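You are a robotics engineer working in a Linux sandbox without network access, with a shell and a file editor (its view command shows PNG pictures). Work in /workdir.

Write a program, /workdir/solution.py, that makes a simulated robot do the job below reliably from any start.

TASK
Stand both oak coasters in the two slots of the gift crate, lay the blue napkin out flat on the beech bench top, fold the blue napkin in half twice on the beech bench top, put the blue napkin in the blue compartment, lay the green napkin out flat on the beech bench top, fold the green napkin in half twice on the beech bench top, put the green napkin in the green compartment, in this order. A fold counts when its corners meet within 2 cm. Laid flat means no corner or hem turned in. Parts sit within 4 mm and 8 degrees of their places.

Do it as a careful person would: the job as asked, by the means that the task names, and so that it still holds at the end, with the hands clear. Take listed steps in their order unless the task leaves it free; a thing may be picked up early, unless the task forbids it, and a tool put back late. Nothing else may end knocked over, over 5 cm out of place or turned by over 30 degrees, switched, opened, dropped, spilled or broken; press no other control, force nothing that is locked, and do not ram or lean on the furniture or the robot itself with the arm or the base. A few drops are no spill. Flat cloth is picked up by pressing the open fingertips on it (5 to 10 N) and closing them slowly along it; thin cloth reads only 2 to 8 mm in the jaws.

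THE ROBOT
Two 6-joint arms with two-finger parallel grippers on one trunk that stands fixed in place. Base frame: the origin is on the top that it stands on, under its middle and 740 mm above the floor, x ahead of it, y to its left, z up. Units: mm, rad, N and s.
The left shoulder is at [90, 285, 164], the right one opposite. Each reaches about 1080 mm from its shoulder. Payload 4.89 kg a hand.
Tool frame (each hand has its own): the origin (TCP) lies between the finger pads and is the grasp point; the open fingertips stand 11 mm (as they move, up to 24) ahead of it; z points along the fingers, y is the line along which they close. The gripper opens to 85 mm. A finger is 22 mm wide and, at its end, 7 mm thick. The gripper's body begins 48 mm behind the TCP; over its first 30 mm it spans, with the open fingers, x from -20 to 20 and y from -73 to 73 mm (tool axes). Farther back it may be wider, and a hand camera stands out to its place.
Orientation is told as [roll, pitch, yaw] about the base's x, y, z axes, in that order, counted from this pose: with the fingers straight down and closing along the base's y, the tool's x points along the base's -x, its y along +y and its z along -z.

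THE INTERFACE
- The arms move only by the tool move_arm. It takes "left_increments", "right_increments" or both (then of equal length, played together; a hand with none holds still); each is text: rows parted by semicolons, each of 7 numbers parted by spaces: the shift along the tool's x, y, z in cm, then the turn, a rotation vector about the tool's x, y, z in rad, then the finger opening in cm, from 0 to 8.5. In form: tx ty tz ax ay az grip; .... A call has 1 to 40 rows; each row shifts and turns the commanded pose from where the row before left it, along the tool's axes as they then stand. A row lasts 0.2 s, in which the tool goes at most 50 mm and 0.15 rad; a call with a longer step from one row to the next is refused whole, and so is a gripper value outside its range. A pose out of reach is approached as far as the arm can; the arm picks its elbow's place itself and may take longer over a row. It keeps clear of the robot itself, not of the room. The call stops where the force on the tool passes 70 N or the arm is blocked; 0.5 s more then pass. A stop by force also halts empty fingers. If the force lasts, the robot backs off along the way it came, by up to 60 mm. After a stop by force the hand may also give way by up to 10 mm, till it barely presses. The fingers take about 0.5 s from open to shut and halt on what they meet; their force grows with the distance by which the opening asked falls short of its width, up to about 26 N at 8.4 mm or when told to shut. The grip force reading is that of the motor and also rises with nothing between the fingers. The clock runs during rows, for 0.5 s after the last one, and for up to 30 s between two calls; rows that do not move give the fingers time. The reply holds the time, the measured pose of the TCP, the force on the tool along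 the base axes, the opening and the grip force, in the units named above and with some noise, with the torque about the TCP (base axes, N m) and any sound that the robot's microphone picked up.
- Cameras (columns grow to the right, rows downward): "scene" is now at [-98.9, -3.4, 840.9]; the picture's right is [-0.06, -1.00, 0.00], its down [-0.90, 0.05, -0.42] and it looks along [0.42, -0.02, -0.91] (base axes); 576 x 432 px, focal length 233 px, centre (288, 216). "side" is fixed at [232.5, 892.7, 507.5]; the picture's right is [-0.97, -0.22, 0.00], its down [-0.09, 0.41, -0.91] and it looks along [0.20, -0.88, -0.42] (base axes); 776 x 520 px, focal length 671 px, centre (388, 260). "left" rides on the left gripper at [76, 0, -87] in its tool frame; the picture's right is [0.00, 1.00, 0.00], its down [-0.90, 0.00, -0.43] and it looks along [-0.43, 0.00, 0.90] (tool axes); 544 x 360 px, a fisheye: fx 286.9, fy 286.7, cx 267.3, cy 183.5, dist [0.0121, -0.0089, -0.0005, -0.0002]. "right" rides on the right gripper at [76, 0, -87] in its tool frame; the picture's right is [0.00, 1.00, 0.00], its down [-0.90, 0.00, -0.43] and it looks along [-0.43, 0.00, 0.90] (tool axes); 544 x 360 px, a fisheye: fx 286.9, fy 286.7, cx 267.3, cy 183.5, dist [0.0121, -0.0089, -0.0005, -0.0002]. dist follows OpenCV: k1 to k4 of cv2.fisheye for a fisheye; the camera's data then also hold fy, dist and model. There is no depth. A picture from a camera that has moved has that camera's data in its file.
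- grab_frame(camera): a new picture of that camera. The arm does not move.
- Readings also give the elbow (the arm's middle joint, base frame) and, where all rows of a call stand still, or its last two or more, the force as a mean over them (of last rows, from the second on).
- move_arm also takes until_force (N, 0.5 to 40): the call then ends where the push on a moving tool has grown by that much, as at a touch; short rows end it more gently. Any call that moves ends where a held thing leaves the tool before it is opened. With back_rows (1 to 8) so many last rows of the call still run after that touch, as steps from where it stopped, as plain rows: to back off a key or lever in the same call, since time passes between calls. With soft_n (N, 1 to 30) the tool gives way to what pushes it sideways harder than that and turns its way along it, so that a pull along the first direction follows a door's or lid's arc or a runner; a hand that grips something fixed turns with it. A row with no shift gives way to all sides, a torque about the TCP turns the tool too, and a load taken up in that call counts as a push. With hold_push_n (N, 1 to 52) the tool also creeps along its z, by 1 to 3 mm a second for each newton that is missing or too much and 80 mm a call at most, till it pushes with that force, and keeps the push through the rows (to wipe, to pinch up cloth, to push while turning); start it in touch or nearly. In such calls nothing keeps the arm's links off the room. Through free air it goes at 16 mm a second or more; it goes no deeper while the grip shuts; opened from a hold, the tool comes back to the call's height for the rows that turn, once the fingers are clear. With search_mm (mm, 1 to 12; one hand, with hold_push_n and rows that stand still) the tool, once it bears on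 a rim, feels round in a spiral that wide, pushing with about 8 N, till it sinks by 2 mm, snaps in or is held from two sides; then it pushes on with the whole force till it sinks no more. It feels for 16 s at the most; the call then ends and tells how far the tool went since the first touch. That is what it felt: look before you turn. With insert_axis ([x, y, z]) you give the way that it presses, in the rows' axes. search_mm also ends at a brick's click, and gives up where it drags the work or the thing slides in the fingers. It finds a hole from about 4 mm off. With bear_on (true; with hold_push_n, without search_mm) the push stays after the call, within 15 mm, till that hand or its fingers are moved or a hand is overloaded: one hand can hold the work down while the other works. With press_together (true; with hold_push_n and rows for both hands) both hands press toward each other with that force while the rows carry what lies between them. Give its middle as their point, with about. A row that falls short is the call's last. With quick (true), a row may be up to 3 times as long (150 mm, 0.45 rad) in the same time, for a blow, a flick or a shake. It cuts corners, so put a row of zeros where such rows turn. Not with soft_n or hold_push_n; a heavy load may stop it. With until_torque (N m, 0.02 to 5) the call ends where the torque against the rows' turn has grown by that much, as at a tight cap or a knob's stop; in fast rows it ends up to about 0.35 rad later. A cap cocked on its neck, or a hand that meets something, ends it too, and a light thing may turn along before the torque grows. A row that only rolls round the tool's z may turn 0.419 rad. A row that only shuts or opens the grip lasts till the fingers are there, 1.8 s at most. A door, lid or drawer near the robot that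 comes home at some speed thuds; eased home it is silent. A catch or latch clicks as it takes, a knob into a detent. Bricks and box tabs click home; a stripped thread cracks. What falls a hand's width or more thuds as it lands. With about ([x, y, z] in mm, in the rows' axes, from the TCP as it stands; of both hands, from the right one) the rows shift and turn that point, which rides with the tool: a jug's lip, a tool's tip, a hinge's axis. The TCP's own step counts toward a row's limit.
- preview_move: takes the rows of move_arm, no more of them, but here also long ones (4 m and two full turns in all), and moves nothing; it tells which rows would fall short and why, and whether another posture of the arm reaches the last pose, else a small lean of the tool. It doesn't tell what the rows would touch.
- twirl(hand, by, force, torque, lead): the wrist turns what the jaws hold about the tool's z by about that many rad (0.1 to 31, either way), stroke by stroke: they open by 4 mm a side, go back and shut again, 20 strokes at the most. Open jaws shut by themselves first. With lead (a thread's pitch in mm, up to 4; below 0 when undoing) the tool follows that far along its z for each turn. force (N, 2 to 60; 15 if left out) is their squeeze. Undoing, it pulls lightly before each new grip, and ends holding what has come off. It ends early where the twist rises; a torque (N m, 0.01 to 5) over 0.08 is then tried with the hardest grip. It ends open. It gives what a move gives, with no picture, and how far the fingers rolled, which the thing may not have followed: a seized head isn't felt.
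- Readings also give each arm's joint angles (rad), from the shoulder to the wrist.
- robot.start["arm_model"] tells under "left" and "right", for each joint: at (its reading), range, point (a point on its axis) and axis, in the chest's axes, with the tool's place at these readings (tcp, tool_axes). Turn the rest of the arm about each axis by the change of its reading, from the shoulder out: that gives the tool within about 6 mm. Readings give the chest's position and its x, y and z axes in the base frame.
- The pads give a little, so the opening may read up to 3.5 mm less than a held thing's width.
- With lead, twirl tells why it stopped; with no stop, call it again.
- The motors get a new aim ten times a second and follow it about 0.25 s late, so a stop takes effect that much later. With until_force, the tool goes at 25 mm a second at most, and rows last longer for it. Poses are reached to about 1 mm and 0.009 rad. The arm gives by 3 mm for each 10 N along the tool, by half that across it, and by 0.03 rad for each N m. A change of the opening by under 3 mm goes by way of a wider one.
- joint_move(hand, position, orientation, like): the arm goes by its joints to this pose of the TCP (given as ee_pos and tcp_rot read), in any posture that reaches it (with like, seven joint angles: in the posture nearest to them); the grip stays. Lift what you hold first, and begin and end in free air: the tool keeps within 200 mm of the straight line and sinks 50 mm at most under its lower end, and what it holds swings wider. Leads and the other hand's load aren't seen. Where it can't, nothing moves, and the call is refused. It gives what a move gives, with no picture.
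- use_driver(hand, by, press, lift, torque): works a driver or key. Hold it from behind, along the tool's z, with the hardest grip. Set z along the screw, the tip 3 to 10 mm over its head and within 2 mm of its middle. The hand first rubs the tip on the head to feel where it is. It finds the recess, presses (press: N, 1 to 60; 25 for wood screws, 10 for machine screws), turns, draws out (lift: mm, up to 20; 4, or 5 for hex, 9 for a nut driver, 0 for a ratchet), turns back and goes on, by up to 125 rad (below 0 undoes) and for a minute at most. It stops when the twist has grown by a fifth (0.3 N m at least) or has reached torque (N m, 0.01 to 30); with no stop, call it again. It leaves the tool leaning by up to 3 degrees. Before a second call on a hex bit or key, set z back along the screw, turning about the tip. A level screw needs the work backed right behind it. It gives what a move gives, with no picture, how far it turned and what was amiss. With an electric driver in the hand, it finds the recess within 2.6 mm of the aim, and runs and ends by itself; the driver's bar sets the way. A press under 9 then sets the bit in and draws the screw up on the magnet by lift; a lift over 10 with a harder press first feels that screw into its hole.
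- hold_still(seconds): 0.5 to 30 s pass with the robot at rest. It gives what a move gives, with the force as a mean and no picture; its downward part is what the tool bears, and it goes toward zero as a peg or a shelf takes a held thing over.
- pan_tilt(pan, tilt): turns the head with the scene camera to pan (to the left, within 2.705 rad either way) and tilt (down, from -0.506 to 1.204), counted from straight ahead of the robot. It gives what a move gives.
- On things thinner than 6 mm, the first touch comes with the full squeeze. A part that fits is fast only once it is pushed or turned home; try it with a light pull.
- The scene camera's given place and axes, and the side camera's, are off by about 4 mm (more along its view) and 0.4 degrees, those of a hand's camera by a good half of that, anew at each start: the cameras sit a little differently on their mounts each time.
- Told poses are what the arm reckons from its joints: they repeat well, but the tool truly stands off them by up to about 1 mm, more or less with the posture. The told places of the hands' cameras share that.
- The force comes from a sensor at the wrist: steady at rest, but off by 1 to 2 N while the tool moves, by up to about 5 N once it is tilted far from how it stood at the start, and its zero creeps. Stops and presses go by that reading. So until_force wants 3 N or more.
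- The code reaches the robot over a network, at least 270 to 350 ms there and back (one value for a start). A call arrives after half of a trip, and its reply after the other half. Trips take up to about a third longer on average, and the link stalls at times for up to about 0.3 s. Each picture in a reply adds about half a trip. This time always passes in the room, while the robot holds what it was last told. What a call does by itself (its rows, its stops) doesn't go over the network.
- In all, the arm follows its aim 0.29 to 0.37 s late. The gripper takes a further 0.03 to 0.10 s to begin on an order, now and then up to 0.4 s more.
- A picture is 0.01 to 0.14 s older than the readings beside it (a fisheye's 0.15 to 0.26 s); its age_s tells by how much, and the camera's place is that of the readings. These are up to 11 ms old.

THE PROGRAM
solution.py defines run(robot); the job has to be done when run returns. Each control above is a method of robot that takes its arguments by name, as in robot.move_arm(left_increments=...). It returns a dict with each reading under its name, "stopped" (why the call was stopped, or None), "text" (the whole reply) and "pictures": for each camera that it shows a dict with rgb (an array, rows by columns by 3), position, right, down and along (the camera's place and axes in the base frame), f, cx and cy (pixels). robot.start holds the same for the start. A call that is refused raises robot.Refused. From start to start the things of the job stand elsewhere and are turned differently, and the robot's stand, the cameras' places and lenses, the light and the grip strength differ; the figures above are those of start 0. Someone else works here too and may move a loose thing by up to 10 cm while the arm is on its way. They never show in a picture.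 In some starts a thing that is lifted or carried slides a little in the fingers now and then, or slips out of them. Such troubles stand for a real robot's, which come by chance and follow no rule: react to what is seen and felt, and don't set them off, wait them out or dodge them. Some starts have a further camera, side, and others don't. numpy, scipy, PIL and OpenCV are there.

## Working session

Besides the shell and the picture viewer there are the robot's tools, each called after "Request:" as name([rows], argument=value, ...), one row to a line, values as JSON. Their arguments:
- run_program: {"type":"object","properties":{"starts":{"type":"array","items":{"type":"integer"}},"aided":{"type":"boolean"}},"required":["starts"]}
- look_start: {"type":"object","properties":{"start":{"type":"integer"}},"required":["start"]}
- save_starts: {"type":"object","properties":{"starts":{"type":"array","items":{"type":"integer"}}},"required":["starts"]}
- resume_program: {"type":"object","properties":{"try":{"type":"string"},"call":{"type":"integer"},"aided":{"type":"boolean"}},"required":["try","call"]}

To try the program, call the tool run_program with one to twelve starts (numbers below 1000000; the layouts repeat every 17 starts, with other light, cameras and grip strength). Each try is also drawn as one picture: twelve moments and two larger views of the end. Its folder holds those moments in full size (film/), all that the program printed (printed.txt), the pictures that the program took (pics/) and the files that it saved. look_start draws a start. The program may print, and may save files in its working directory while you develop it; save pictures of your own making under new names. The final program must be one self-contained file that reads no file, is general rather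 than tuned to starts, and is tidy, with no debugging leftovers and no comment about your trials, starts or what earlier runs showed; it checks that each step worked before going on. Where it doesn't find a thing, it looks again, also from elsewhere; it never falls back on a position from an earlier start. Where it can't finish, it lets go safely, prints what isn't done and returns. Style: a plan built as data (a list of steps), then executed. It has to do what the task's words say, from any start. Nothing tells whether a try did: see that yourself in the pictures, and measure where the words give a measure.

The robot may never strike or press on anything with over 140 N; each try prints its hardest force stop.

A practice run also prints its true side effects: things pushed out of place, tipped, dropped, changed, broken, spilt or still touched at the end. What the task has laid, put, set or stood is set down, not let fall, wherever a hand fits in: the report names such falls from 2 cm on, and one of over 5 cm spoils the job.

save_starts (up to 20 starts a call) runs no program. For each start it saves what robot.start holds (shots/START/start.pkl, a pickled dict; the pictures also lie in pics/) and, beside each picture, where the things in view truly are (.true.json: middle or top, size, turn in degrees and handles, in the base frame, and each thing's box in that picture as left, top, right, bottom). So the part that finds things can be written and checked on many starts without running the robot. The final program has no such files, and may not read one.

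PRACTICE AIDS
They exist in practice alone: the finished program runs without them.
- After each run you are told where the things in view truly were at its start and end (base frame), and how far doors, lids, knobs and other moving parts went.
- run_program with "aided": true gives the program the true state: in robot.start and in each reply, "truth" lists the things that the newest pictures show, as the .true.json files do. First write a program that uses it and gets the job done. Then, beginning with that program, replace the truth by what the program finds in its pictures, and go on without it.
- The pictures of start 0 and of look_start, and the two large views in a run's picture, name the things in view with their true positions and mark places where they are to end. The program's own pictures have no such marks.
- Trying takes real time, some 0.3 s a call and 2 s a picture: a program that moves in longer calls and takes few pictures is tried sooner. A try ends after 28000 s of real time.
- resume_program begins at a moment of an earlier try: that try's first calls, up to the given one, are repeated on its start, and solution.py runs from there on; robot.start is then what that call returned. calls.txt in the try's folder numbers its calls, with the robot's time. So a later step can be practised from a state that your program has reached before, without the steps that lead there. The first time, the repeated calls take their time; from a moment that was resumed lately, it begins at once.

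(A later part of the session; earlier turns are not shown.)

```bash
cd /workdir; ls; wc -l src/*.py exp/*.py tools/*.py
```

```text
exp
pics
runs
shots
solution.py
src
src_old
start0
tools
view
   117 src/bench.py
   114 src/coasters.py
    37 src/dev.py
     9 src/devrun.py
   168 src/geo.py
    38 src/kin.py
   178 src/motion.py
   447 src/napkin.py
    68 src/plan.py
   220 src/sight.py
    28 exp/common.py
   102 exp/e18.py
    30 exp/e19.py
    31 tools/brief.py
    16 tools/build.py
    24 tools/carvetest.py
    14 tools/crop.py
    64 tools/dry.py
    49 tools/dry2.py
    26 tools/hemtest.py
    33 tools/looks.py
    13 tools/mont.py
    34 tools/rigidtest.py
    30 tools/scans.py
    18 tools/scanview.py
    12 tools/summ.py
    21 tools/tops.py
  1941 total
```

```bash
cd /workdir; cat src/napkin.py
```

```text
from bench import *  #src
# ---------------------------------------------------------------- handling cloth

CLOTH_HOLD = 0.3  # the least opening that tells of cloth in the jaws
TWO_LAYERS = 4.5  # the least opening that tells of a pleat of two layers

# A place to pinch: the point between the fingertips, the way into the cloth, the tool's yaw and how it leans aside.
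Grip = namedtuple("Grip", "point inward yaw splay", defaults=[np.zeros(2)])


def fingers_at(grip, shift, height, opening, lean=np.zeros(2)):
    """The pose with the fingertips' middle over a grip's point plus a shift; the hand leans the way of lean."""
    axes = turned(grip.yaw)
    for way in (grip.splay, lean):
        axes = Rotation.from_rotvec(np.cross(UP, np.r_[way, 0])).as_matrix() @ axes
    return Pose(np.r_[grip.point + shift, height] - axes[:, 2] * tip_ahead(opening), axes, opening)


def pressing_rows(poses):
    """Rows that change only the opening take seconds each; a slight shift along the fingers' edge keeps them short."""
    return [pose.but(by=pose.axes[:, 0] * 0.6 * (i % 2)) for i, pose in enumerate(poses)]


def hem_grips(a, b):
    """Grips for both hands near the ends of the hem from a to b, which has the cloth on its left; the nearer first."""
    along = unit(b - a)
    inward, yaw = left_of(along), nearest_angle(bearing(along), 0, np.pi)
    ends = sorted([a + 20 * along + 32 * inward, b - 20 * along + 32 * inward], key=lambda end: end @ heading(yaw))
    return {hand: Grip(end, inward, yaw) for hand, end in zip(HANDS if yaw < 0 else HANDS[::-1], ends)}


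class ClothMoves:
    """The ways in which the hands pick cloth up, carry it and lay it down."""

    def __init__(self, bench):
        self.bench, self.arms = bench, bench.arms

    def grips_now(self, hands, inward):
        aim = self.arms.aim
        return {hand: Grip(aim[hand].fingertips()[:2], inward, aim[hand].yaw(hand)) for hand in hands}

    def pinch(self, grips, opening=40.0, press=7.0, level=0.0, clear=14.0, slide=0.0, lean=0.0):
        """Presses the open fingertips on the cloth and shuts them; with slide 1, the inner one keeps its place."""
        arms = self.arms

        def at(hand, height, gap=opening):
            grip = grips[hand]
            return fingers_at(grip, grip.inward * slide * (opening - gap) / 2, height, gap, -grip.inward * lean)

        arms.route(*[{hand: at(hand, height) for hand in grips} for height in (125, level + 4 + clear)])
        arms.move({hand: at(hand, level + 4) for hand in grips}, step=5, until_force=8)
        gaps = [opening] * 6 + list(np.linspace(opening, 0, 8)) + [0, 0]
        arms.play({hand: pressing_rows([at(hand, arms.aim[hand].fingertips()[2], gap) for gap in gaps])
                   for hand in grips}, hold_push_n=press)
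        say(arms, "pinched", COLOUR[0], grips)  #dev
        arms.holding = {hand: CLOTH_HOLD for hand in grips if arms.opening(hand) > CLOTH_HOLD}
        return min(arms.opening(hand) for hand in grips)

    def unpinch(self, grips, opening=44.0, level=0.0, slide=0.0, drag=0.0):
        """Presses the fingertips on the bench and opens them, which draws the pleat flat; drag pulls the cloth on."""
        arms = self.arms
        arms.holding.clear()
        steps = [(0, 0)] * 4 + [(gap, 0) for gap in np.linspace(0, opening, 9)]
        steps += [(opening, gone) for gone in np.linspace(0, drag, 4)]
        arms.play({hand: pressing_rows([fingers_at(grip, -grip.inward * (slide * gap / 2 + gone), level + 4, gap)
                                        for gap, gone in steps]) for hand, grip in grips.items()}, hold_push_n=4)
        arms.route(*[{hand: arms.aim[hand].but(z=z) for hand in grips} for z in (50, 130)], step=30)
        say(arms, "unpinched", COLOUR[0], [])  #dev

    def release(self, hands, way):
        """Lets go, and strokes the cloth that stood in the jaws down along way with the trailing finger."""
        grips = self.grips_now(hands, -way)

        def at(gone, height, gap):
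            return {hand: fingers_at(grip, way * gone, height, gap) for hand, grip in grips.items()}

        self.arms.holding.clear()
        self.arms.move(at(1, 8, 12), at(2, 8, 24), at(4, 7, 32), at(14, 5, 32), at(35, 4, 32), at(33, 30, 32), step=9)
        self.arms.route(at(10, 110, 50))

    def draw_taut(self, most):
        """Moves the hands apart till the cloth between them pulls."""
        aim = self.arms.aim
        out = unit((aim["left"].pos - aim["right"].pos) * [1, 1, 0])
        self.arms.move({hand: aim[hand].but(by=out * OUTWARD[hand] * most / 2) for hand in HANDS}, step=3, until_force=3)
        say(self.arms, "taut", COLOUR[0])  #dev

    def hang(self, holder):
        """Holds the napkin up in front of the other hand."""
        arms, taker = self.arms, OTHER[holder]
        middle = mid_yaw(holder, hang_pose(holder).pos)
        high = hang_pose(holder, np.clip(arms.aim[holder].yaw(holder), middle - 2.7, middle + 2.7))
        arms.route({holder: arms.aim[holder].but(z=380)}, {holder: high, taker: halfway(taker)}, {taker: lookout(taker)})

    def scan(self, holder, colour):
        """Turns the hanging napkin before the other hand's camera; gives the points of its body."""
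        arms, taker = self.arms, OTHER[holder]
        first = arms.aim[holder].yaw(holder)
        way = 1.0 if first < mid_yaw(holder, arms.aim[holder].pos) else -1.0
        shots = []
        for k in range(6):
            arms.route({holder: hang_pose(holder, first + way * k * np.pi / 6)})
            view, hold = self.bench.look(taker), arms.measured(holder)
            shots.append((view, silhouette(view, self.bench.backdrops[taker], colour),
                          hold.pos - TIP * UP, hold.yaw(holder)))
        return carve(shots)

    def take_hem(self, holder, body):
        """The other hand takes the hanging napkin by a hem, well above its lowest tip."""
        arms, taker, bite = self.arms, OTHER[holder], 25.0
        low = body[:, 2].min()
        tip = body[body[:, 2] < low + 6]
        tip = tip[np.linalg.norm(tip - tip[tip[:, 2].argmin()], axis=1) < 25].mean(0)[:2]

        def layer(rise):
            flat = body[np.abs(body[:, 2] - low - rise) < 4.5, :2]
            return flat[np.linalg.norm(flat - tip, axis=1) < 1.2 * rise + 15]

        rise = float(np.clip(-low - 205, 50, 80))
        cut, spine = layer(rise), tip * (1 + rise / low)
        if not len(cut) or not len(layer(40)):
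            return False
        look = lookout(taker)
        ahead, axis = heading(look.yaw(taker)), fit_line(layer(40))[1]
        middle, now = mid_yaw(holder, arms.aim[holder].pos), arms.aim[holder].yaw(holder)
        options = []
        for out in (axis, -axis):
            reach = (cut - spine) @ out
            edge = cut[reach > reach.max() - bite].mean(0)
            edge += out * (reach.max() - 4 - (edge - spine) @ out)
            yaw = nearest_angle(bearing(-ahead) - bearing(out), middle)
            cost = abs(yaw - now) * 4 - min(reach.max(), 65) + 1000 * (abs(yaw - middle) > 2.9)
            options.append((cost, yaw, edge - out * bite))
        _, yaw, spot = min(options, key=lambda option: option[0])
        log("take: length %.0f" % -low, "tip", tip, "spot", spot)  #dev
        hold = hang_pose(holder, yaw)
        target = hold.fingertips() + spin(yaw) @ np.r_[spot, low + rise]
        grip = Pose(target - look.axes[:, 2] * (TIP - 4), look.axes, OPEN)
        ready = grip.but(by=-np.r_[ahead, 0] * ((grip.pos - look.pos)[:2] @ ahead))
        arms.route({holder: hold, taker: ready})
        arms.route({taker: grip}, step=25)
        arms.move({taker: grip.but(grip=0)})
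        say(arms, "taken", COLOUR[0])  #dev
        if arms.opening(taker) > CLOTH_HOLD:
            arms.holding[taker] = CLOTH_HOLD
        else:
            arms.route({taker: look})
        return taker in arms.holding

    def spread_and_lay(self, holder):
        """Brings both hands level, draws the napkin taut and drags it on to the bench, toward the robot."""
        arms, taker, way = self.arms, OTHER[holder], heading(np.pi)
        span = length(arms.aim[holder].fingertips() - arms.aim[taker].fingertips()) - 30
        places = {hand: [372, 20 * OUTWARD[holder] + span / 2 * OUTWARD[hand], 320] for hand in HANDS}
        yaws = {taker: -np.pi / 2 * OUTWARD[taker]}
        swung = arms.aim[holder].yaw(holder) + yaws[taker] - lookout(taker).yaw(taker)
        middle = mid_yaw(holder, places[holder])
        yaws[holder] = np.clip(swung, middle - 2.5, middle + 2.5)
        arms.route({hand: Pose(places[hand], turned(yaws[hand]), 0) for hand in HANDS}, step=35, turn=0.12)
        self.draw_taut(90)
        grips = self.grips_now(HANDS, -way)

        def at(gone, height):
            return {hand: fingers_at(grip, way * gone, height, 0) for hand, grip in grips.items()}

        arms.route(at(0, 225), step=35)
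        arms.move(at(12, 200), at(65, 180), at(210, 35), at(235, 8), step=18)
        self.release(HANDS, way)
        return way

    def lay_by_hem(self, grips, turn_over):
        """Lifts the napkin by the hem that is pinched and drags it on to the bench, along the crate."""
        arms = self.arms
        near, far = grips.values()
        middle, half = (near.point + far.point) / 2, length(far.point - near.point) / 2 - 4
        way = np.array([0.0, np.sign(cross(near.inward, heading(near.yaw))) * (-1 if turn_over else 1)])
        goal = np.array([WORK_SPOT[0] - 5, -160 * way[1]])

        def swung(part, z):
            frame = Place(middle + (goal - middle) * part ** np.array([0.6, 2.0]), near.yaw * (1 - part))
            return {hand: Pose([*frame.at([x, 0]), z], turned(frame.yaw), 0) for hand, x in zip(grips, (-half, half))}

        arms.route(swung(0, 250), step=35)
        arms.move(*[swung(part, 265) for part in ramp(max(abs(near.yaw) / 0.13, length(goal - middle) / 25, 7))])
        self.draw_taut(30)
        taut = self.grips_now(HANDS, -way)

        def at(gone, height):
            return {hand: fingers_at(grip, way * gone, height, 0) for hand, grip in taut.items()}

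        arms.move(at(0, 220), at(12, 200), at(65, 180), at(250, 40), at(268, 30), at(258, 4), step=16)
        say(arms, "down", COLOUR[0])  #dev
        self.unpinch(self.grips_now(HANDS, -way), slide=1.0, drag=14.0)
        return way

    def drape(self, grips, way, path, level, lean):
        """Lays what hangs from the grips down along a path of (way gone, height, share of the lean); lets go."""
        def at(gone, height, share=1.0, gap=0.0):
            return {hand: fingers_at(grip, way * gone, height, gap, way * lean * share) for hand, grip in grips.items()}

        self.arms.move(*[at(*point) for point in path], at(0, level + 8), step=12)
        say(self.arms, "down", COLOUR[0], grips)  #dev
        self.arms.holding.clear()
        self.arms.move(at(1, level + 10, gap=12), at(3, level + 12, gap=24), at(3 + 40 * lean, level + 40, gap=28), step=8)
        self.arms.route(at(3 + 55 * lean, level + 125, 0, 40))

    def halve(self, grips, end, level, lean):
        """Lifts the line that halves the napkin and lays both halves down together, with that line at end."""
        way = next(iter(grips.values())).inward
        start = (sum(grip.point for grip in grips.values()) / len(grips) - end) @ way
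        ends = {hand: grip._replace(point=grip.point - way * start) for hand, grip in grips.items()}
        self.arms.route(*[{hand: fingers_at(grip, way * gone, height, 0) for hand, grip in ends.items()}
                          for gone, height in ((start, 135), (-150, 140))], step=20)
        say(self.arms, "lifted", COLOUR[0], grips)  #dev
        self.drape(ends, way, [(-140, 118, 0), (-100, 98, 0.33), (-30, 30, 1)], level, lean)

    def set_down(self):
        """Lays whatever cloth is still held on the bench, with one hand."""
        arms = self.arms
        aloft = [hand for hand in arms.holding if arms.aim[hand].pos[2] > 70]
        holder = max(aloft, key=lambda hand: arms.aim[hand].pos[2], default=None)
        arms.holding = {holder: CLOTH_HOLD} if holder else {}
        if holder:
            arms.park([OTHER[holder]])
            way = np.array([0.0, OUTWARD[holder]])
            grip = Grip(np.array([WORK_SPOT[0], 0.0]), -way, 0.0)
            arms.route({holder: arms.aim[holder].but(z=max(arms.aim[holder].pos[2], 380))},
                       {holder: fingers_at(grip, -140 * way, 355, 0)})
            arms.move(*[{holder: fingers_at(grip, way * y, z, 0)} for y, z in ((-120, 270), (120, 8))], step=20)
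            self.release([holder], way)


# ---------------------------------------------------------------- the napkins

class Napkin:
    """One napkin on its way from a heap to its compartment."""

    def __init__(self, moves, colour):
        self.moves, self.bench, self.arms, self.colour = moves, moves.bench, moves.arms, colour
        self.side = "left" if COMPARTMENT_Y[colour] > 0 else "right"
        self.outline = None  # as last seen; None once it may have moved
        self.handled = False
        self.held_side = np.zeros(2)  # the side by which it was last laid down is a fold more often than a hem
        self.hem_lays = 0  # since it was last shaken out
        self.misses = []  # places where a pinch caught nothing

    def look_at(self, spot):
        """The patch of its colour that is nearest to a spot, seen from above that spot."""
        hand = "left" if spot[1] > -130 else "right"
        place = np.minimum(spot + [60, 0], [560, np.inf])
        place = ARM_BASE[hand] + unit(place - ARM_BASE[hand]) * max(length(place - ARM_BASE[hand]), 300)
        self.arms.route({hand: Pose([*place, 275], turned(0, 0.3), OPEN), OTHER[hand]: parked(OTHER[hand])})
        view = self.bench.look(hand)
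        mask = colour_mask(view, self.colour, zoom=2)
        view.blank(mask, self.bench.compartment(self.colour), (COMPARTMENT + 4,) * 2, [RIM_TOP], zoom=2)
        found = [outline for outline in patches(view, mask, self.colour, 3.0)
                 if 60 < outline.middle[0] < 720 and abs(outline.middle[1] - self.bench.crate.middle[1]) < 600
                 and min(length(outline.middle - base) for base in ARM_BASE.values()) > 170]
        return max(found, key=lambda outline: outline.depth(spot), default=None)

    def look_round(self, spot):
        for _ in range(3):
            outline = self.look_at(spot)
            if outline is None or length(outline.middle - spot) < 115:
                break
            spot = outline.middle
        return outline

    def find(self):
        beside = np.array([0, 280 * OUTWARD[self.side]])
        outline = self.look_round(WORK_SPOT if self.handled else self.bench.crate.at(beside))
        if outline is None:
            crate = self.bench.look_at_crate()
            outline = self.bench.contents(self.colour)
            for spot in (crate.at(beside), WORK_SPOT, crate.middle, crate.at(-beside)):
                outline = outline or self.look_round(spot)
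        if outline is None:
            raise Trouble(f"the {self.colour} napkin is not to be seen")
        return outline

    def seen(self):
        if self.outline is None:
            COLOUR[0] = self.colour + " napkin"  #dev
            self.outline = self.find()
            q = self.outline.quad()  #dev
            say(self.arms, "seen area %.2f quad %s sides %s dents %s" % (self.outline.area / SIDE ** 2, q.round().astype(int).tolist(), side_lengths(q).round(), self.outline.dents(q).round()), COLOUR[0], [])  #dev
        return self.outline

    def take_in_hand(self):
        """The outline to work by, which is out of date from then on."""
        outline, self.outline = self.seen(), None
        return outline

    def have_room(self, grips, opening=40.0):
        return all(self.bench.has_room(hand, grip.point, grip.yaw, opening) for hand, grip in grips.items())

    def pinch(self, grips, least=CLOTH_HOLD, **options):
        """Pinches with each hand, or else smooths the pleats out again."""
        if self.moves.pinch(grips, **options) <= least:
            self.misses += [grip.point for grip in grips.values()]
            self.moves.unpinch(grips, options.get("opening", 40.0), self.arms.aim[next(iter(grips))].fingertips()[2])
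            raise Trouble("the pinch did not catch the cloth")
        self.handled, self.misses = True, []

    def missed_near(self, point):
        return sum(length(point - miss) < 20 for miss in self.misses)

    # laying it out

    def best_tip(self, outline):
        """The hand and the grip for the most corner-like tip of the outline, or else for any part of the cloth."""
        places = [(corner.doubt + rank, corner.tip + corner.inward * inset, bearing(corner.inward) + turn)
                  for corner in outline.corners() for rank, inset, turn in VAR["tips"]]
        inside = grid(*[np.arange(low, high, 15.0) for low, high in zip(outline.points.min(0), outline.points.max(0))])
        places += [(30 - outline.depth(point) / 5, point, self.bench.crate.yaw + turn)
                   for point in inside.reshape(-1, 2) if outline.depth(point) > 6 for turn in (0, np.pi / 2)]
        options = []
        for cost, point, across in places:
            for hand in HANDS:
                middle = mid_yaw(hand, point)
                for yaw in nearest_angle(across + np.array([0, np.pi]), middle):
                    worry = 10 * self.missed_near(point) + abs(yaw - middle) / 20 - OUTWARD[hand] * point[1] / 1000
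                    options.append((cost + worry, hand, Grip(point, heading(yaw), yaw)))
        for _, hand, grip in sorted(options, key=lambda option: option[0]):
            if OUTWARD[hand] * grip.point[1] > -160 and self.have_room({hand: grip}):
                log("tip %.1f" % _, hand, grip.point, "yaw %.2f" % grip.yaw)  #dev
                return hand, grip
        raise Trouble(f"there is no room to pinch the {self.colour} napkin")

    def best_hem(self, outline, square):
        """Grips for the stretch of the outline that is most surely a free hem; None if none is sure enough."""
        if square:
            corners = outline.quad()
            hems = [((dent + abs(SIDE - length(b - a)) / 2) / 5, a, b)
                    for dent, (a, b) in zip(outline.dents(corners), sides(corners))]
        else:
            hems = outline.hems()
        options = []
        for doubt, a, b in hems:
            grips = hem_grips(a, b)
            doubt += (3 if square else 12) * max(cross(self.held_side, unit(b - a)) - 0.5, 0)
            doubt += 4 * sum(self.missed_near(grip.point) for grip in grips.values())
            if doubt < 7.5 and self.have_room(grips):
                options.append((doubt, grips))
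        log("hems", [(round(float(d), 1), [g.point.round().tolist() for g in gs.values()]) for d, gs in sorted(options, key=lambda o: o[0])[:2]], "square" * int(square), "lays", self.hem_lays)  #dev
        return min(options, key=lambda option: option[0])[1] if options else None

    def shake_out(self, outline):
        """Hangs the napkin up by a tip, takes a hem with the other hand and lays it down spread between the two."""
        holder, grip = self.best_tip(outline)
        self.arms.route({OTHER[holder]: parked(OTHER[holder])})
        self.pinch({holder: grip}, level=2.0, clear=60.0)
        self.hem_lays = 0
        self.moves.hang(holder)
        for _ in range(3):
            body = self.moves.scan(holder, self.colour)
            if len(body) and self.moves.take_hem(holder, body):
                self.held_side = self.moves.spread_and_lay(holder)
                return
        raise Trouble("the second hand did not catch the hanging napkin")

    def open_up(self):
        """One round of laying out: by a hem if one lies free, else by shaking it out."""
        outline = self.take_in_hand()
        spans = side_lengths(outline.quad())
        square = outline.area > 0.76 * SIDE ** 2 and spans.min() > SIDE - 65 and spans.max() < SIDE + 20
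        grips = self.best_hem(outline, square) if self.hem_lays < (8 if square else 3) else None
        if grips is None:
            return self.shake_out(outline)
        self.pinch(grips)
        self.hem_lays += 1
        self.held_side = self.moves.lay_by_hem(grips, turn_over=square and self.hem_lays % 4 == 0)

    def is_flat(self):
        outline = self.seen()
        corners = outline.quad()
        spans = side_lengths(corners)
        return (spans.min() > SIDE - 9 and spans.max() < SIDE + 12 and outline.dents(corners).max() < 8
                and abs(self.first_fold(corners)["left"].yaw) < 0.3 and self.have_room(self.first_fold(corners)))

    # folding it

    @staticmethod
    def first_fold(corners):
        """Grips on the line that halves the flat napkin from near to far."""
        a, b, c, d = facing(corners, heading(np.pi / 2))
        near, far = (b + c) / 2, (a + d) / 2
        along = unit(far - near)
        way, yaw = -left_of(along), bearing(along)
        return {"left": Grip(near + 22 * along, way, yaw), "right": Grip(far - 22 * along, way, yaw)}

    @staticmethod
    def second_fold(corners):
        """Grips on the line that halves the halved napkin; the hands lean apart to make room for each other."""
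        a, b, c, d = facing(corners, heading(0))
        left, right = (b + c) / 2, (a + d) / 2
        along = unit(left - right)
        way = -left_of(along)
        return {"left": Grip(left - 24 * along, way, bearing(-along), 0.15 * along),
                "right": Grip(right + 22 * along, way, bearing(along), -0.15 * along)}

    def fold_once(self):
        grips = self.first_fold(self.take_in_hand().quad())
        self.pinch(grips)
        self.moves.halve(grips, np.array([WORK_SPOT[0], -55.0]), level=0.0, lean=0.5)

    def fold_again(self):
        grips = self.second_fold(self.take_in_hand().quad())
        self.pinch(grips, TWO_LAYERS, opening=45.0, press=VAR["press2"] + 2 * len(self.misses), level=4.0)
        self.moves.halve(grips, np.array([300.0, 0.0]), level=4.0, lean=0.4)

    def is_folded_to(self, size):
        """Whether the outline is a rectangle of this size along x and y; a layer that is off sticks out of it."""
        outline = self.seen()
        corners = facing(outline.quad(), heading(-np.pi / 2))
        excess = side_lengths(corners) - np.tile(size, 2)
        return excess.min() > -16 and excess.max() < 10 and outline.dents(corners).max() < 16

    def is_halved(self):
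        return self.is_folded_to([SIDE, SIDE / 2 - 2])

    def is_quartered(self):
        return self.is_folded_to([SIDE / 2 - 2, SIDE / 2 - 2])

    # putting it away

    def stow(self):
        """Picks the packet up by its last fold and lays it into its compartment."""
        arms, hand, home = self.arms, self.side, self.bench.compartment(self.colour)
        a, b, c, d = facing(self.take_in_hand().quad(), heading(0))
        inward, way = unit(c + d - a - b), heading(home.yaw)
        end = Grip(home.at([VAR["end"], 0]), -way, home.yaw - OUTWARD[hand] * np.pi / 2)
        grip = Grip((a + b) / 2 + VAR["pin"] * inward, inward, nearest_angle(bearing(left_of(inward)), end.yaw, np.pi))
        arms.route({OTHER[hand]: parked(OTHER[hand])})
        self.pinch({hand: grip}, opening=2 * VAR["pin"] + 34, press=9.0, level=5.0, clear=20.0, slide=1.0, lean=0.08)
        held = arms.aim[hand]
        arms.route(*[{hand: held.but(by=np.r_[inward * back, up])} for back, up in ((25, 70), (80, 165))], step=20)
        arms.route({hand: fingers_at(end, -80 * way, 175, 0)}, step=30)
        say(arms, "carried", COLOUR[0], [hand])  #dev
        self.moves.drape({hand: end}, way, [(-80, 128, 0), (-92, 112, 0), (-72, 92, 0.3), (-18, 40, 1)], 12.0, 0.2)

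    def is_stowed(self):
        """Whether it lies in its compartment, still as small as a napkin that is folded twice."""
        self.bench.look_at_crate()
        self.outline, contents = None, self.bench.contents(self.colour)
        if contents: say(self.arms, "contents area %.0f box %s at %s" % (contents.area, side_lengths(contents.box()).round(), self.bench.compartment(self.colour).local(contents.middle).round()), COLOUR[0], [])  #dev
        return contents is not None and contents.area > 6000 and side_lengths(contents.box()).max() < 175
```

```bash
cd /workdir; cat src/geo.py src/motion.py
```

```text
"""Packs the gift crate: two coasters into its slots, two napkins laid out, folded twice and put away.

Lengths are in mm and angles in rad, in the robot's base frame.
"""
import re
from collections import namedtuple
from functools import partial

import cv2
import numpy as np
from scipy import ndimage
from scipy.spatial.transform import Rotation

SIDE = 250.0  # of a napkin
CRATE = np.array([90.0, 198.0])  # half its length and width
COMPARTMENT = 84.0  # half its side
COMPARTMENT_Y = {"green": 108.0, "blue": -108.0}
SLOT_Y = 12.25
RIM_TOP, FLOOR_TOP = 36.0, 6.0
COASTER_TOP = 98.0  # as it stands in its holder
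WORK_SPOT = np.array([230.0, -25.0])  # the stretch of bench before the crate that both hands reach
UP = np.array([0.0, 0.0, 1.0])


class Trouble(Exception):
    """A step did not go as planned."""


# ---------------------------------------------------------------- geometry

def length(v):
    return float(np.linalg.norm(v))


def unit(v):
    return v / max(length(v), 1e-9)


def heading(angle):
    return np.array([np.cos(angle), np.sin(angle)])


def bearing(v):
    return float(np.arctan2(v[1], v[0]))


def left_of(v):
    return np.array([-v[1], v[0]])


def cross(a, b):
    return a[..., 0] * b[..., 1] - a[..., 1] * b[..., 0]


def nearest_angle(angle, middle, period=2 * np.pi):
    return (angle - middle + period / 2) % period - period / 2 + middle


def spin(angle):
    return Rotation.from_euler("z", angle).as_matrix()


def degrees_within(most, step):
    return np.radians(np.arange(-most, most + step / 2, step))


def grid(*marks):
    return np.stack(np.meshgrid(*marks, indexing="ij"), -1)


def meeting(a, u, b, v):
    """Where the line through a along u meets that through b along v."""
    return a + u * cross(b - a, v) / (cross(u, v) or 1e-9)


def fit_line(points):
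    """A point on the best line, its direction from the first point to the last, and the scatter about it."""
    middle = points.mean(0)
    _, spread, axes = np.linalg.svd(points - middle, full_matrices=False)
    return middle, axes[0] * np.sign(axes[0] @ (points[-1] - points[0]) + 1e-9), spread[-1] / np.sqrt(len(points))


def sides(corners):
    return list(zip(corners, np.roll(corners, -1, 0)))


def side_lengths(corners):
    return np.array([length(b - a) for a, b in sides(corners)])


def facing(corners, way):
    """The corners in an order that begins with the two of the side that faces that way."""
    return np.roll(corners, -int(np.argmax([(a + b) @ way for a, b in sides(corners)])), 0)


class Place:
    """A middle and a turn on the bench; score tells how well a picture bore it out."""

    def __init__(self, middle, yaw, score=0.0):
        self.middle, self.yaw, self.score = np.array(middle, float), float(yaw), score
        self.axes = np.array([heading(yaw), left_of(heading(yaw))])

    def at(self, points):
        return self.middle + np.asarray(points, float) @ self.axes

    def local(self, points):
        return (np.asarray(points, float) - self.middle) @ self.axes.T

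    def clearance(self, points, half):
        """How far the nearest of the points stays outside a box that is centred here."""
        return (np.abs(self.local(points)) - half).max(-1).min()


class View:
    """A picture with its camera's place and lens."""

    def __init__(self, picture):
        self.rgb = np.ascontiguousarray(picture["rgb"])
        self.pos = np.array(picture["position"], float)
        u, _, vt = np.linalg.svd(np.array([picture["right"], picture["down"], picture["along"]], float))
        self.axes = u @ vt
        self.f = np.array([picture["f"], picture.get("fy", picture["f"])], float)
        self.c = np.array([picture["cx"], picture["cy"]], float)
        self.dist = np.array(picture["dist"], float) if picture.get("model") == "fisheye" else None

    def bend(self, theta):
        t2, k = theta * theta, self.dist
        return theta * (1 + t2 * (k[0] + t2 * (k[1] + t2 * (k[2] + t2 * k[3]))))

    def project(self, points):
        q = (np.asarray(points, float) - self.pos) @ self.axes.T
        if self.dist is None:
            xy = q[..., :2] / np.maximum(q[..., 2:], 1e-3)
        else:
            r = np.maximum(np.linalg.norm(q[..., :2], axis=-1, keepdims=True), 1e-9)
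            xy = q[..., :2] / r * self.bend(np.minimum(np.arctan2(r, q[..., 2:]), 1.5))
        return xy * self.f + self.c

    def rays(self, pixels):
        xy = (np.asarray(pixels, float) - self.c) / self.f
        if self.dist is None:
            d = np.concatenate([xy, np.ones_like(xy[..., :1])], -1)
        else:
            r = np.maximum(np.linalg.norm(xy, axis=-1, keepdims=True), 1e-9)
            theta = r.copy()
            for _ in range(6):
                theta += r - self.bend(theta)
            d = np.concatenate([xy / r * np.sin(theta), np.cos(theta)], -1)
        d = d @ self.axes
        return d / np.linalg.norm(d, axis=-1, keepdims=True)

    def on_level(self, pixels, z):
        """The points of the level z that these pixels show."""
        d = self.rays(pixels)
        return (self.pos + d * ((z - self.pos[2]) / np.minimum(d[..., 2:], -1e-3)))[..., :2]

    def pixels(self, points, z):
        return self.project(np.concatenate([points, np.full_like(points[..., :1], z)], -1))

    def sample(self, image, points, z):
        """An image's values at a grid of points on the level z; zero where the camera does not see them."""
        return cv2.remap(image, self.pixels(points, z).astype(np.float32), None, cv2.INTER_LINEAR)

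    def blank(self, image, place, half, levels, zoom=1):
        """Clears the part of an image, enlarged by zoom, that shows a box."""
        points = place.at(grid(*[np.linspace(-h, h, 9) for h in half]).reshape(-1, 2))
        pixels = np.concatenate([self.pixels(points, z) for z in levels])
        cv2.fillConvexPoly(image, cv2.convexHull(np.round(pixels * zoom).astype(np.int32)), 0)
from geo import *  #src
# ---------------------------------------------------------------- moving the arms

HANDS = ("left", "right")
OUTWARD = {"left": 1.0, "right": -1.0}
OTHER = {"left": "right", "right": "left"}
ARM_BASE = {hand: np.array([60.0, 420.0 * OUTWARD[hand]]) for hand in HANDS}
FINGERS_DOWN = np.diag([-1.0, 1.0, -1.0])
OPEN = 85.0
TIP = 24.0  # how far the shut fingertips stand ahead of the TCP


def turned(yaw=0.0, pitch=0.0, roll=0.0):
    """Tool axes for an orientation as the robot tells it."""
    return Rotation.from_euler("xyz", [roll, pitch, yaw]).as_matrix() @ FINGERS_DOWN


def turn_between(a, b):
    return Rotation.from_matrix(a.T @ b).as_rotvec()


def tip_ahead(opening):
    """How far the fingertips stand ahead of the TCP."""
    return np.sqrt(56.8 ** 2 - (opening / 2 - 5.4) ** 2) - 32.0


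def mid_yaw(hand, pos):
    """The yaw at which the last wrist joint is in the middle of its range, with the tool upright at pos."""
    reach = np.asarray(pos)[:2] - ARM_BASE[hand]
    return bearing(reach) + OUTWARD[hand] * np.arcsin(min(127.0 / length(reach), 1.0))


def ramp(rows):
    """Parts of a way, for a move that speeds up and slows down and needs so many rows at full speed."""
    speeds = np.ones(int(np.ceil(rows)) + 1)
    speeds[[0, -1]] = 0.5
    return np.cumsum(speeds) / speeds.sum()


class Pose:
    """A tool pose with a finger opening."""

    def __init__(self, pos, axes, grip):
        self.pos, self.axes, self.grip = np.array(pos, float), axes, float(grip)

    def but(self, by=0.0, z=None, axes=None, grip=None):
        new = Pose(self.pos + by, self.axes if axes is None else axes, self.grip if grip is None else grip)
        if z is not None:
            new.pos[2] = z
        return new

    def spun(self, angle):
        return self.but(axes=spin(angle) @ self.axes)

    def toward(self, other, part):
        turn = Rotation.from_rotvec(turn_between(self.axes, other.axes) * part).as_matrix()
        return Pose(self.pos + (other.pos - self.pos) * part, self.axes @ turn,
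                    self.grip + (other.grip - self.grip) * part)

    def yaw(self, hand):
        """The yaw, unwrapped to lie within the range of that hand's wrist."""
        return nearest_angle(bearing(-self.axes[:, 0]), mid_yaw(hand, self.pos))

    def fingertips(self):
        return self.pos + self.axes[:, 2] * tip_ahead(self.grip)


def parked(hand):
    return Pose([330, 290 * OUTWARD[hand], 300], turned(-0.8 * OUTWARD[hand]), OPEN)


def halfway(hand):
    """A pose between an upright tool and one that looks across to the other hand."""
    return Pose([330, 150 * OUTWARD[hand], 310], turned(-1.08 * OUTWARD[hand], -0.5), OPEN)


def rows_text(start, poses):
    rows = []
    for pose in poses:
        shift = start.axes.T @ (pose.pos - start.pos) / 10
        values = [*shift, *turn_between(start.axes, pose.axes), np.clip(pose.grip, 0, OPEN) / 10]
        rows.append(" ".join(f"{value:.5f}" for value in values))
        start = pose
    return ";".join(rows)


def straight_tracks(start, goals, step, turn):
    """Even rows from the start poses to the goals."""
    count = int(np.ceil(max(max(length(goal.pos - start[hand].pos) / step, 1e-6,
                                length(turn_between(start[hand].axes, goal.axes)) / turn)
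                            for hand, goal in goals.items())))
    return {hand: [start[hand].toward(goal, (i + 1) / count) for i in range(count)] for hand, goal in goals.items()}


def gentle_tracks(start, goals, step, turn):
    """Rows that begin and end slowly and turn each wrist the way round that its range allows."""
    ways, count = {}, 2
    for hand, goal in goals.items():
        swing = goal.yaw(hand) - start[hand].yaw(hand)
        unswung = goal.spun(-swing)
        ways[hand] = (unswung, swing)
        angle = np.hypot(swing, length(turn_between(start[hand].axes, unswung.axes)))
        count = max(count, length(goal.pos - start[hand].pos) / step, angle / turn)
    return {hand: [start[hand].toward(unswung, part).spun(swing * part) for part in ramp(count)]
            for hand, (unswung, swing) in ways.items()}


class Arms:
    """Both arms, moved by absolute poses. A leg is a dict that gives a pose for each hand that moves."""

    def __init__(self, robot):
        self.robot, self.reply = robot, robot.start
        self.aim = {hand: self.measured(hand) for hand in HANDS}
        self.holding = {}  # for each hand that holds something, the opening below which it has lost it

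    def opening(self, hand):
        return self.reply[hand + "_opening"]

    def measured(self, hand):
        roll, pitch, yaw = self.reply[hand + "_tcp_rot"]
        return Pose(self.reply[hand + "_ee_pos"], turned(yaw, pitch, roll), min(self.opening(hand), OPEN))

    def play(self, tracks, **options):
        """Sends one pose a row for each hand named; tells whether a touch that was watched for ended it."""
        count = len(next(iter(tracks.values())))
        for first in range(0, count, 40):
            part = {hand: track[first:first + 40] for hand, track in tracks.items()}
            texts = {hand + "_increments": rows_text(self.aim[hand], part[hand]) for hand in part}
            self.reply = self.robot.move_arm(**texts, **options)
            stop = self.reply["stopped"]
            for hand in part:
                aim, now = part[hand][-1], self.measured(hand)
                astray = length(now.pos - aim.pos) > 8 or length(turn_between(now.axes, aim.axes)) > 0.05
                if astray and not stop and "hold_push_n" not in options: log("ASTRAY", hand, aim.pos, now.pos, self.reply["text"][:200])  #dev
                self.aim[hand] = now.but(grip=aim.grip) if stop or astray or "hold_push_n" in options else aim
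            if stop and "until_force" not in options: log("STOP", stop)  #dev
            self.check_holds()
            if stop and "left the tool" in stop:
                done = first + int(re.search(r"\d+|$", stop).group() or 1)
                rest = [{hand: track[i] for hand, track in tracks.items()} for i in range(done, count)]
                return bool(rest) and self.move(*rest, **options)
            if stop and "until_force" not in options:
                raise Trouble(stop)
            if stop:
                return True
        return False

    def check_holds(self):
        lost = [hand for hand, least in self.holding.items() if self.opening(hand) < least]
        for hand in lost:
            del self.holding[hand]
        if lost:
            raise Trouble(f"the {lost[0]} hand lost its hold")

    def follow(self, legs, make_tracks, step, turn, options):
        hands = [hand for hand in HANDS if any(hand in leg for leg in legs)]
        last, tracks = dict(self.aim), {hand: [] for hand in hands}
        for leg in legs:
            part = make_tracks(last, {hand: leg.get(hand, last[hand]) for hand in hands}, step, turn)
            for hand in hands:
                tracks[hand] += part[hand]
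                last[hand] = part[hand][-1]
        return self.play(tracks, **options)

    def move(self, *legs, step=45.0, turn=0.14, **options):
        """Goes through the legs at an even pace of at most step mm a row."""
        return self.follow(legs, straight_tracks, step, turn, options)

    def route(self, *legs, step=45.0, turn=0.14, **options):
        """Goes through the legs and slows down at the end of each."""
        return self.follow(legs, gentle_tracks, step, turn, options)

    def park(self, hands=HANDS):
        """Opens these hands a little, lifts them clear and takes them aside."""
        eased = {hand: self.aim[hand].but(grip=max(self.opening(hand), 18)) for hand in hands}
        lifted = {hand: pose.but(z=max(pose.pos[2], 220)) for hand, pose in eased.items()}
        upright = {hand: halfway(hand) for hand in hands if self.aim[hand].axes[2, 2] > -0.8}
        self.route(eased, lifted, upright, {hand: parked(hand) for hand in hands})
```

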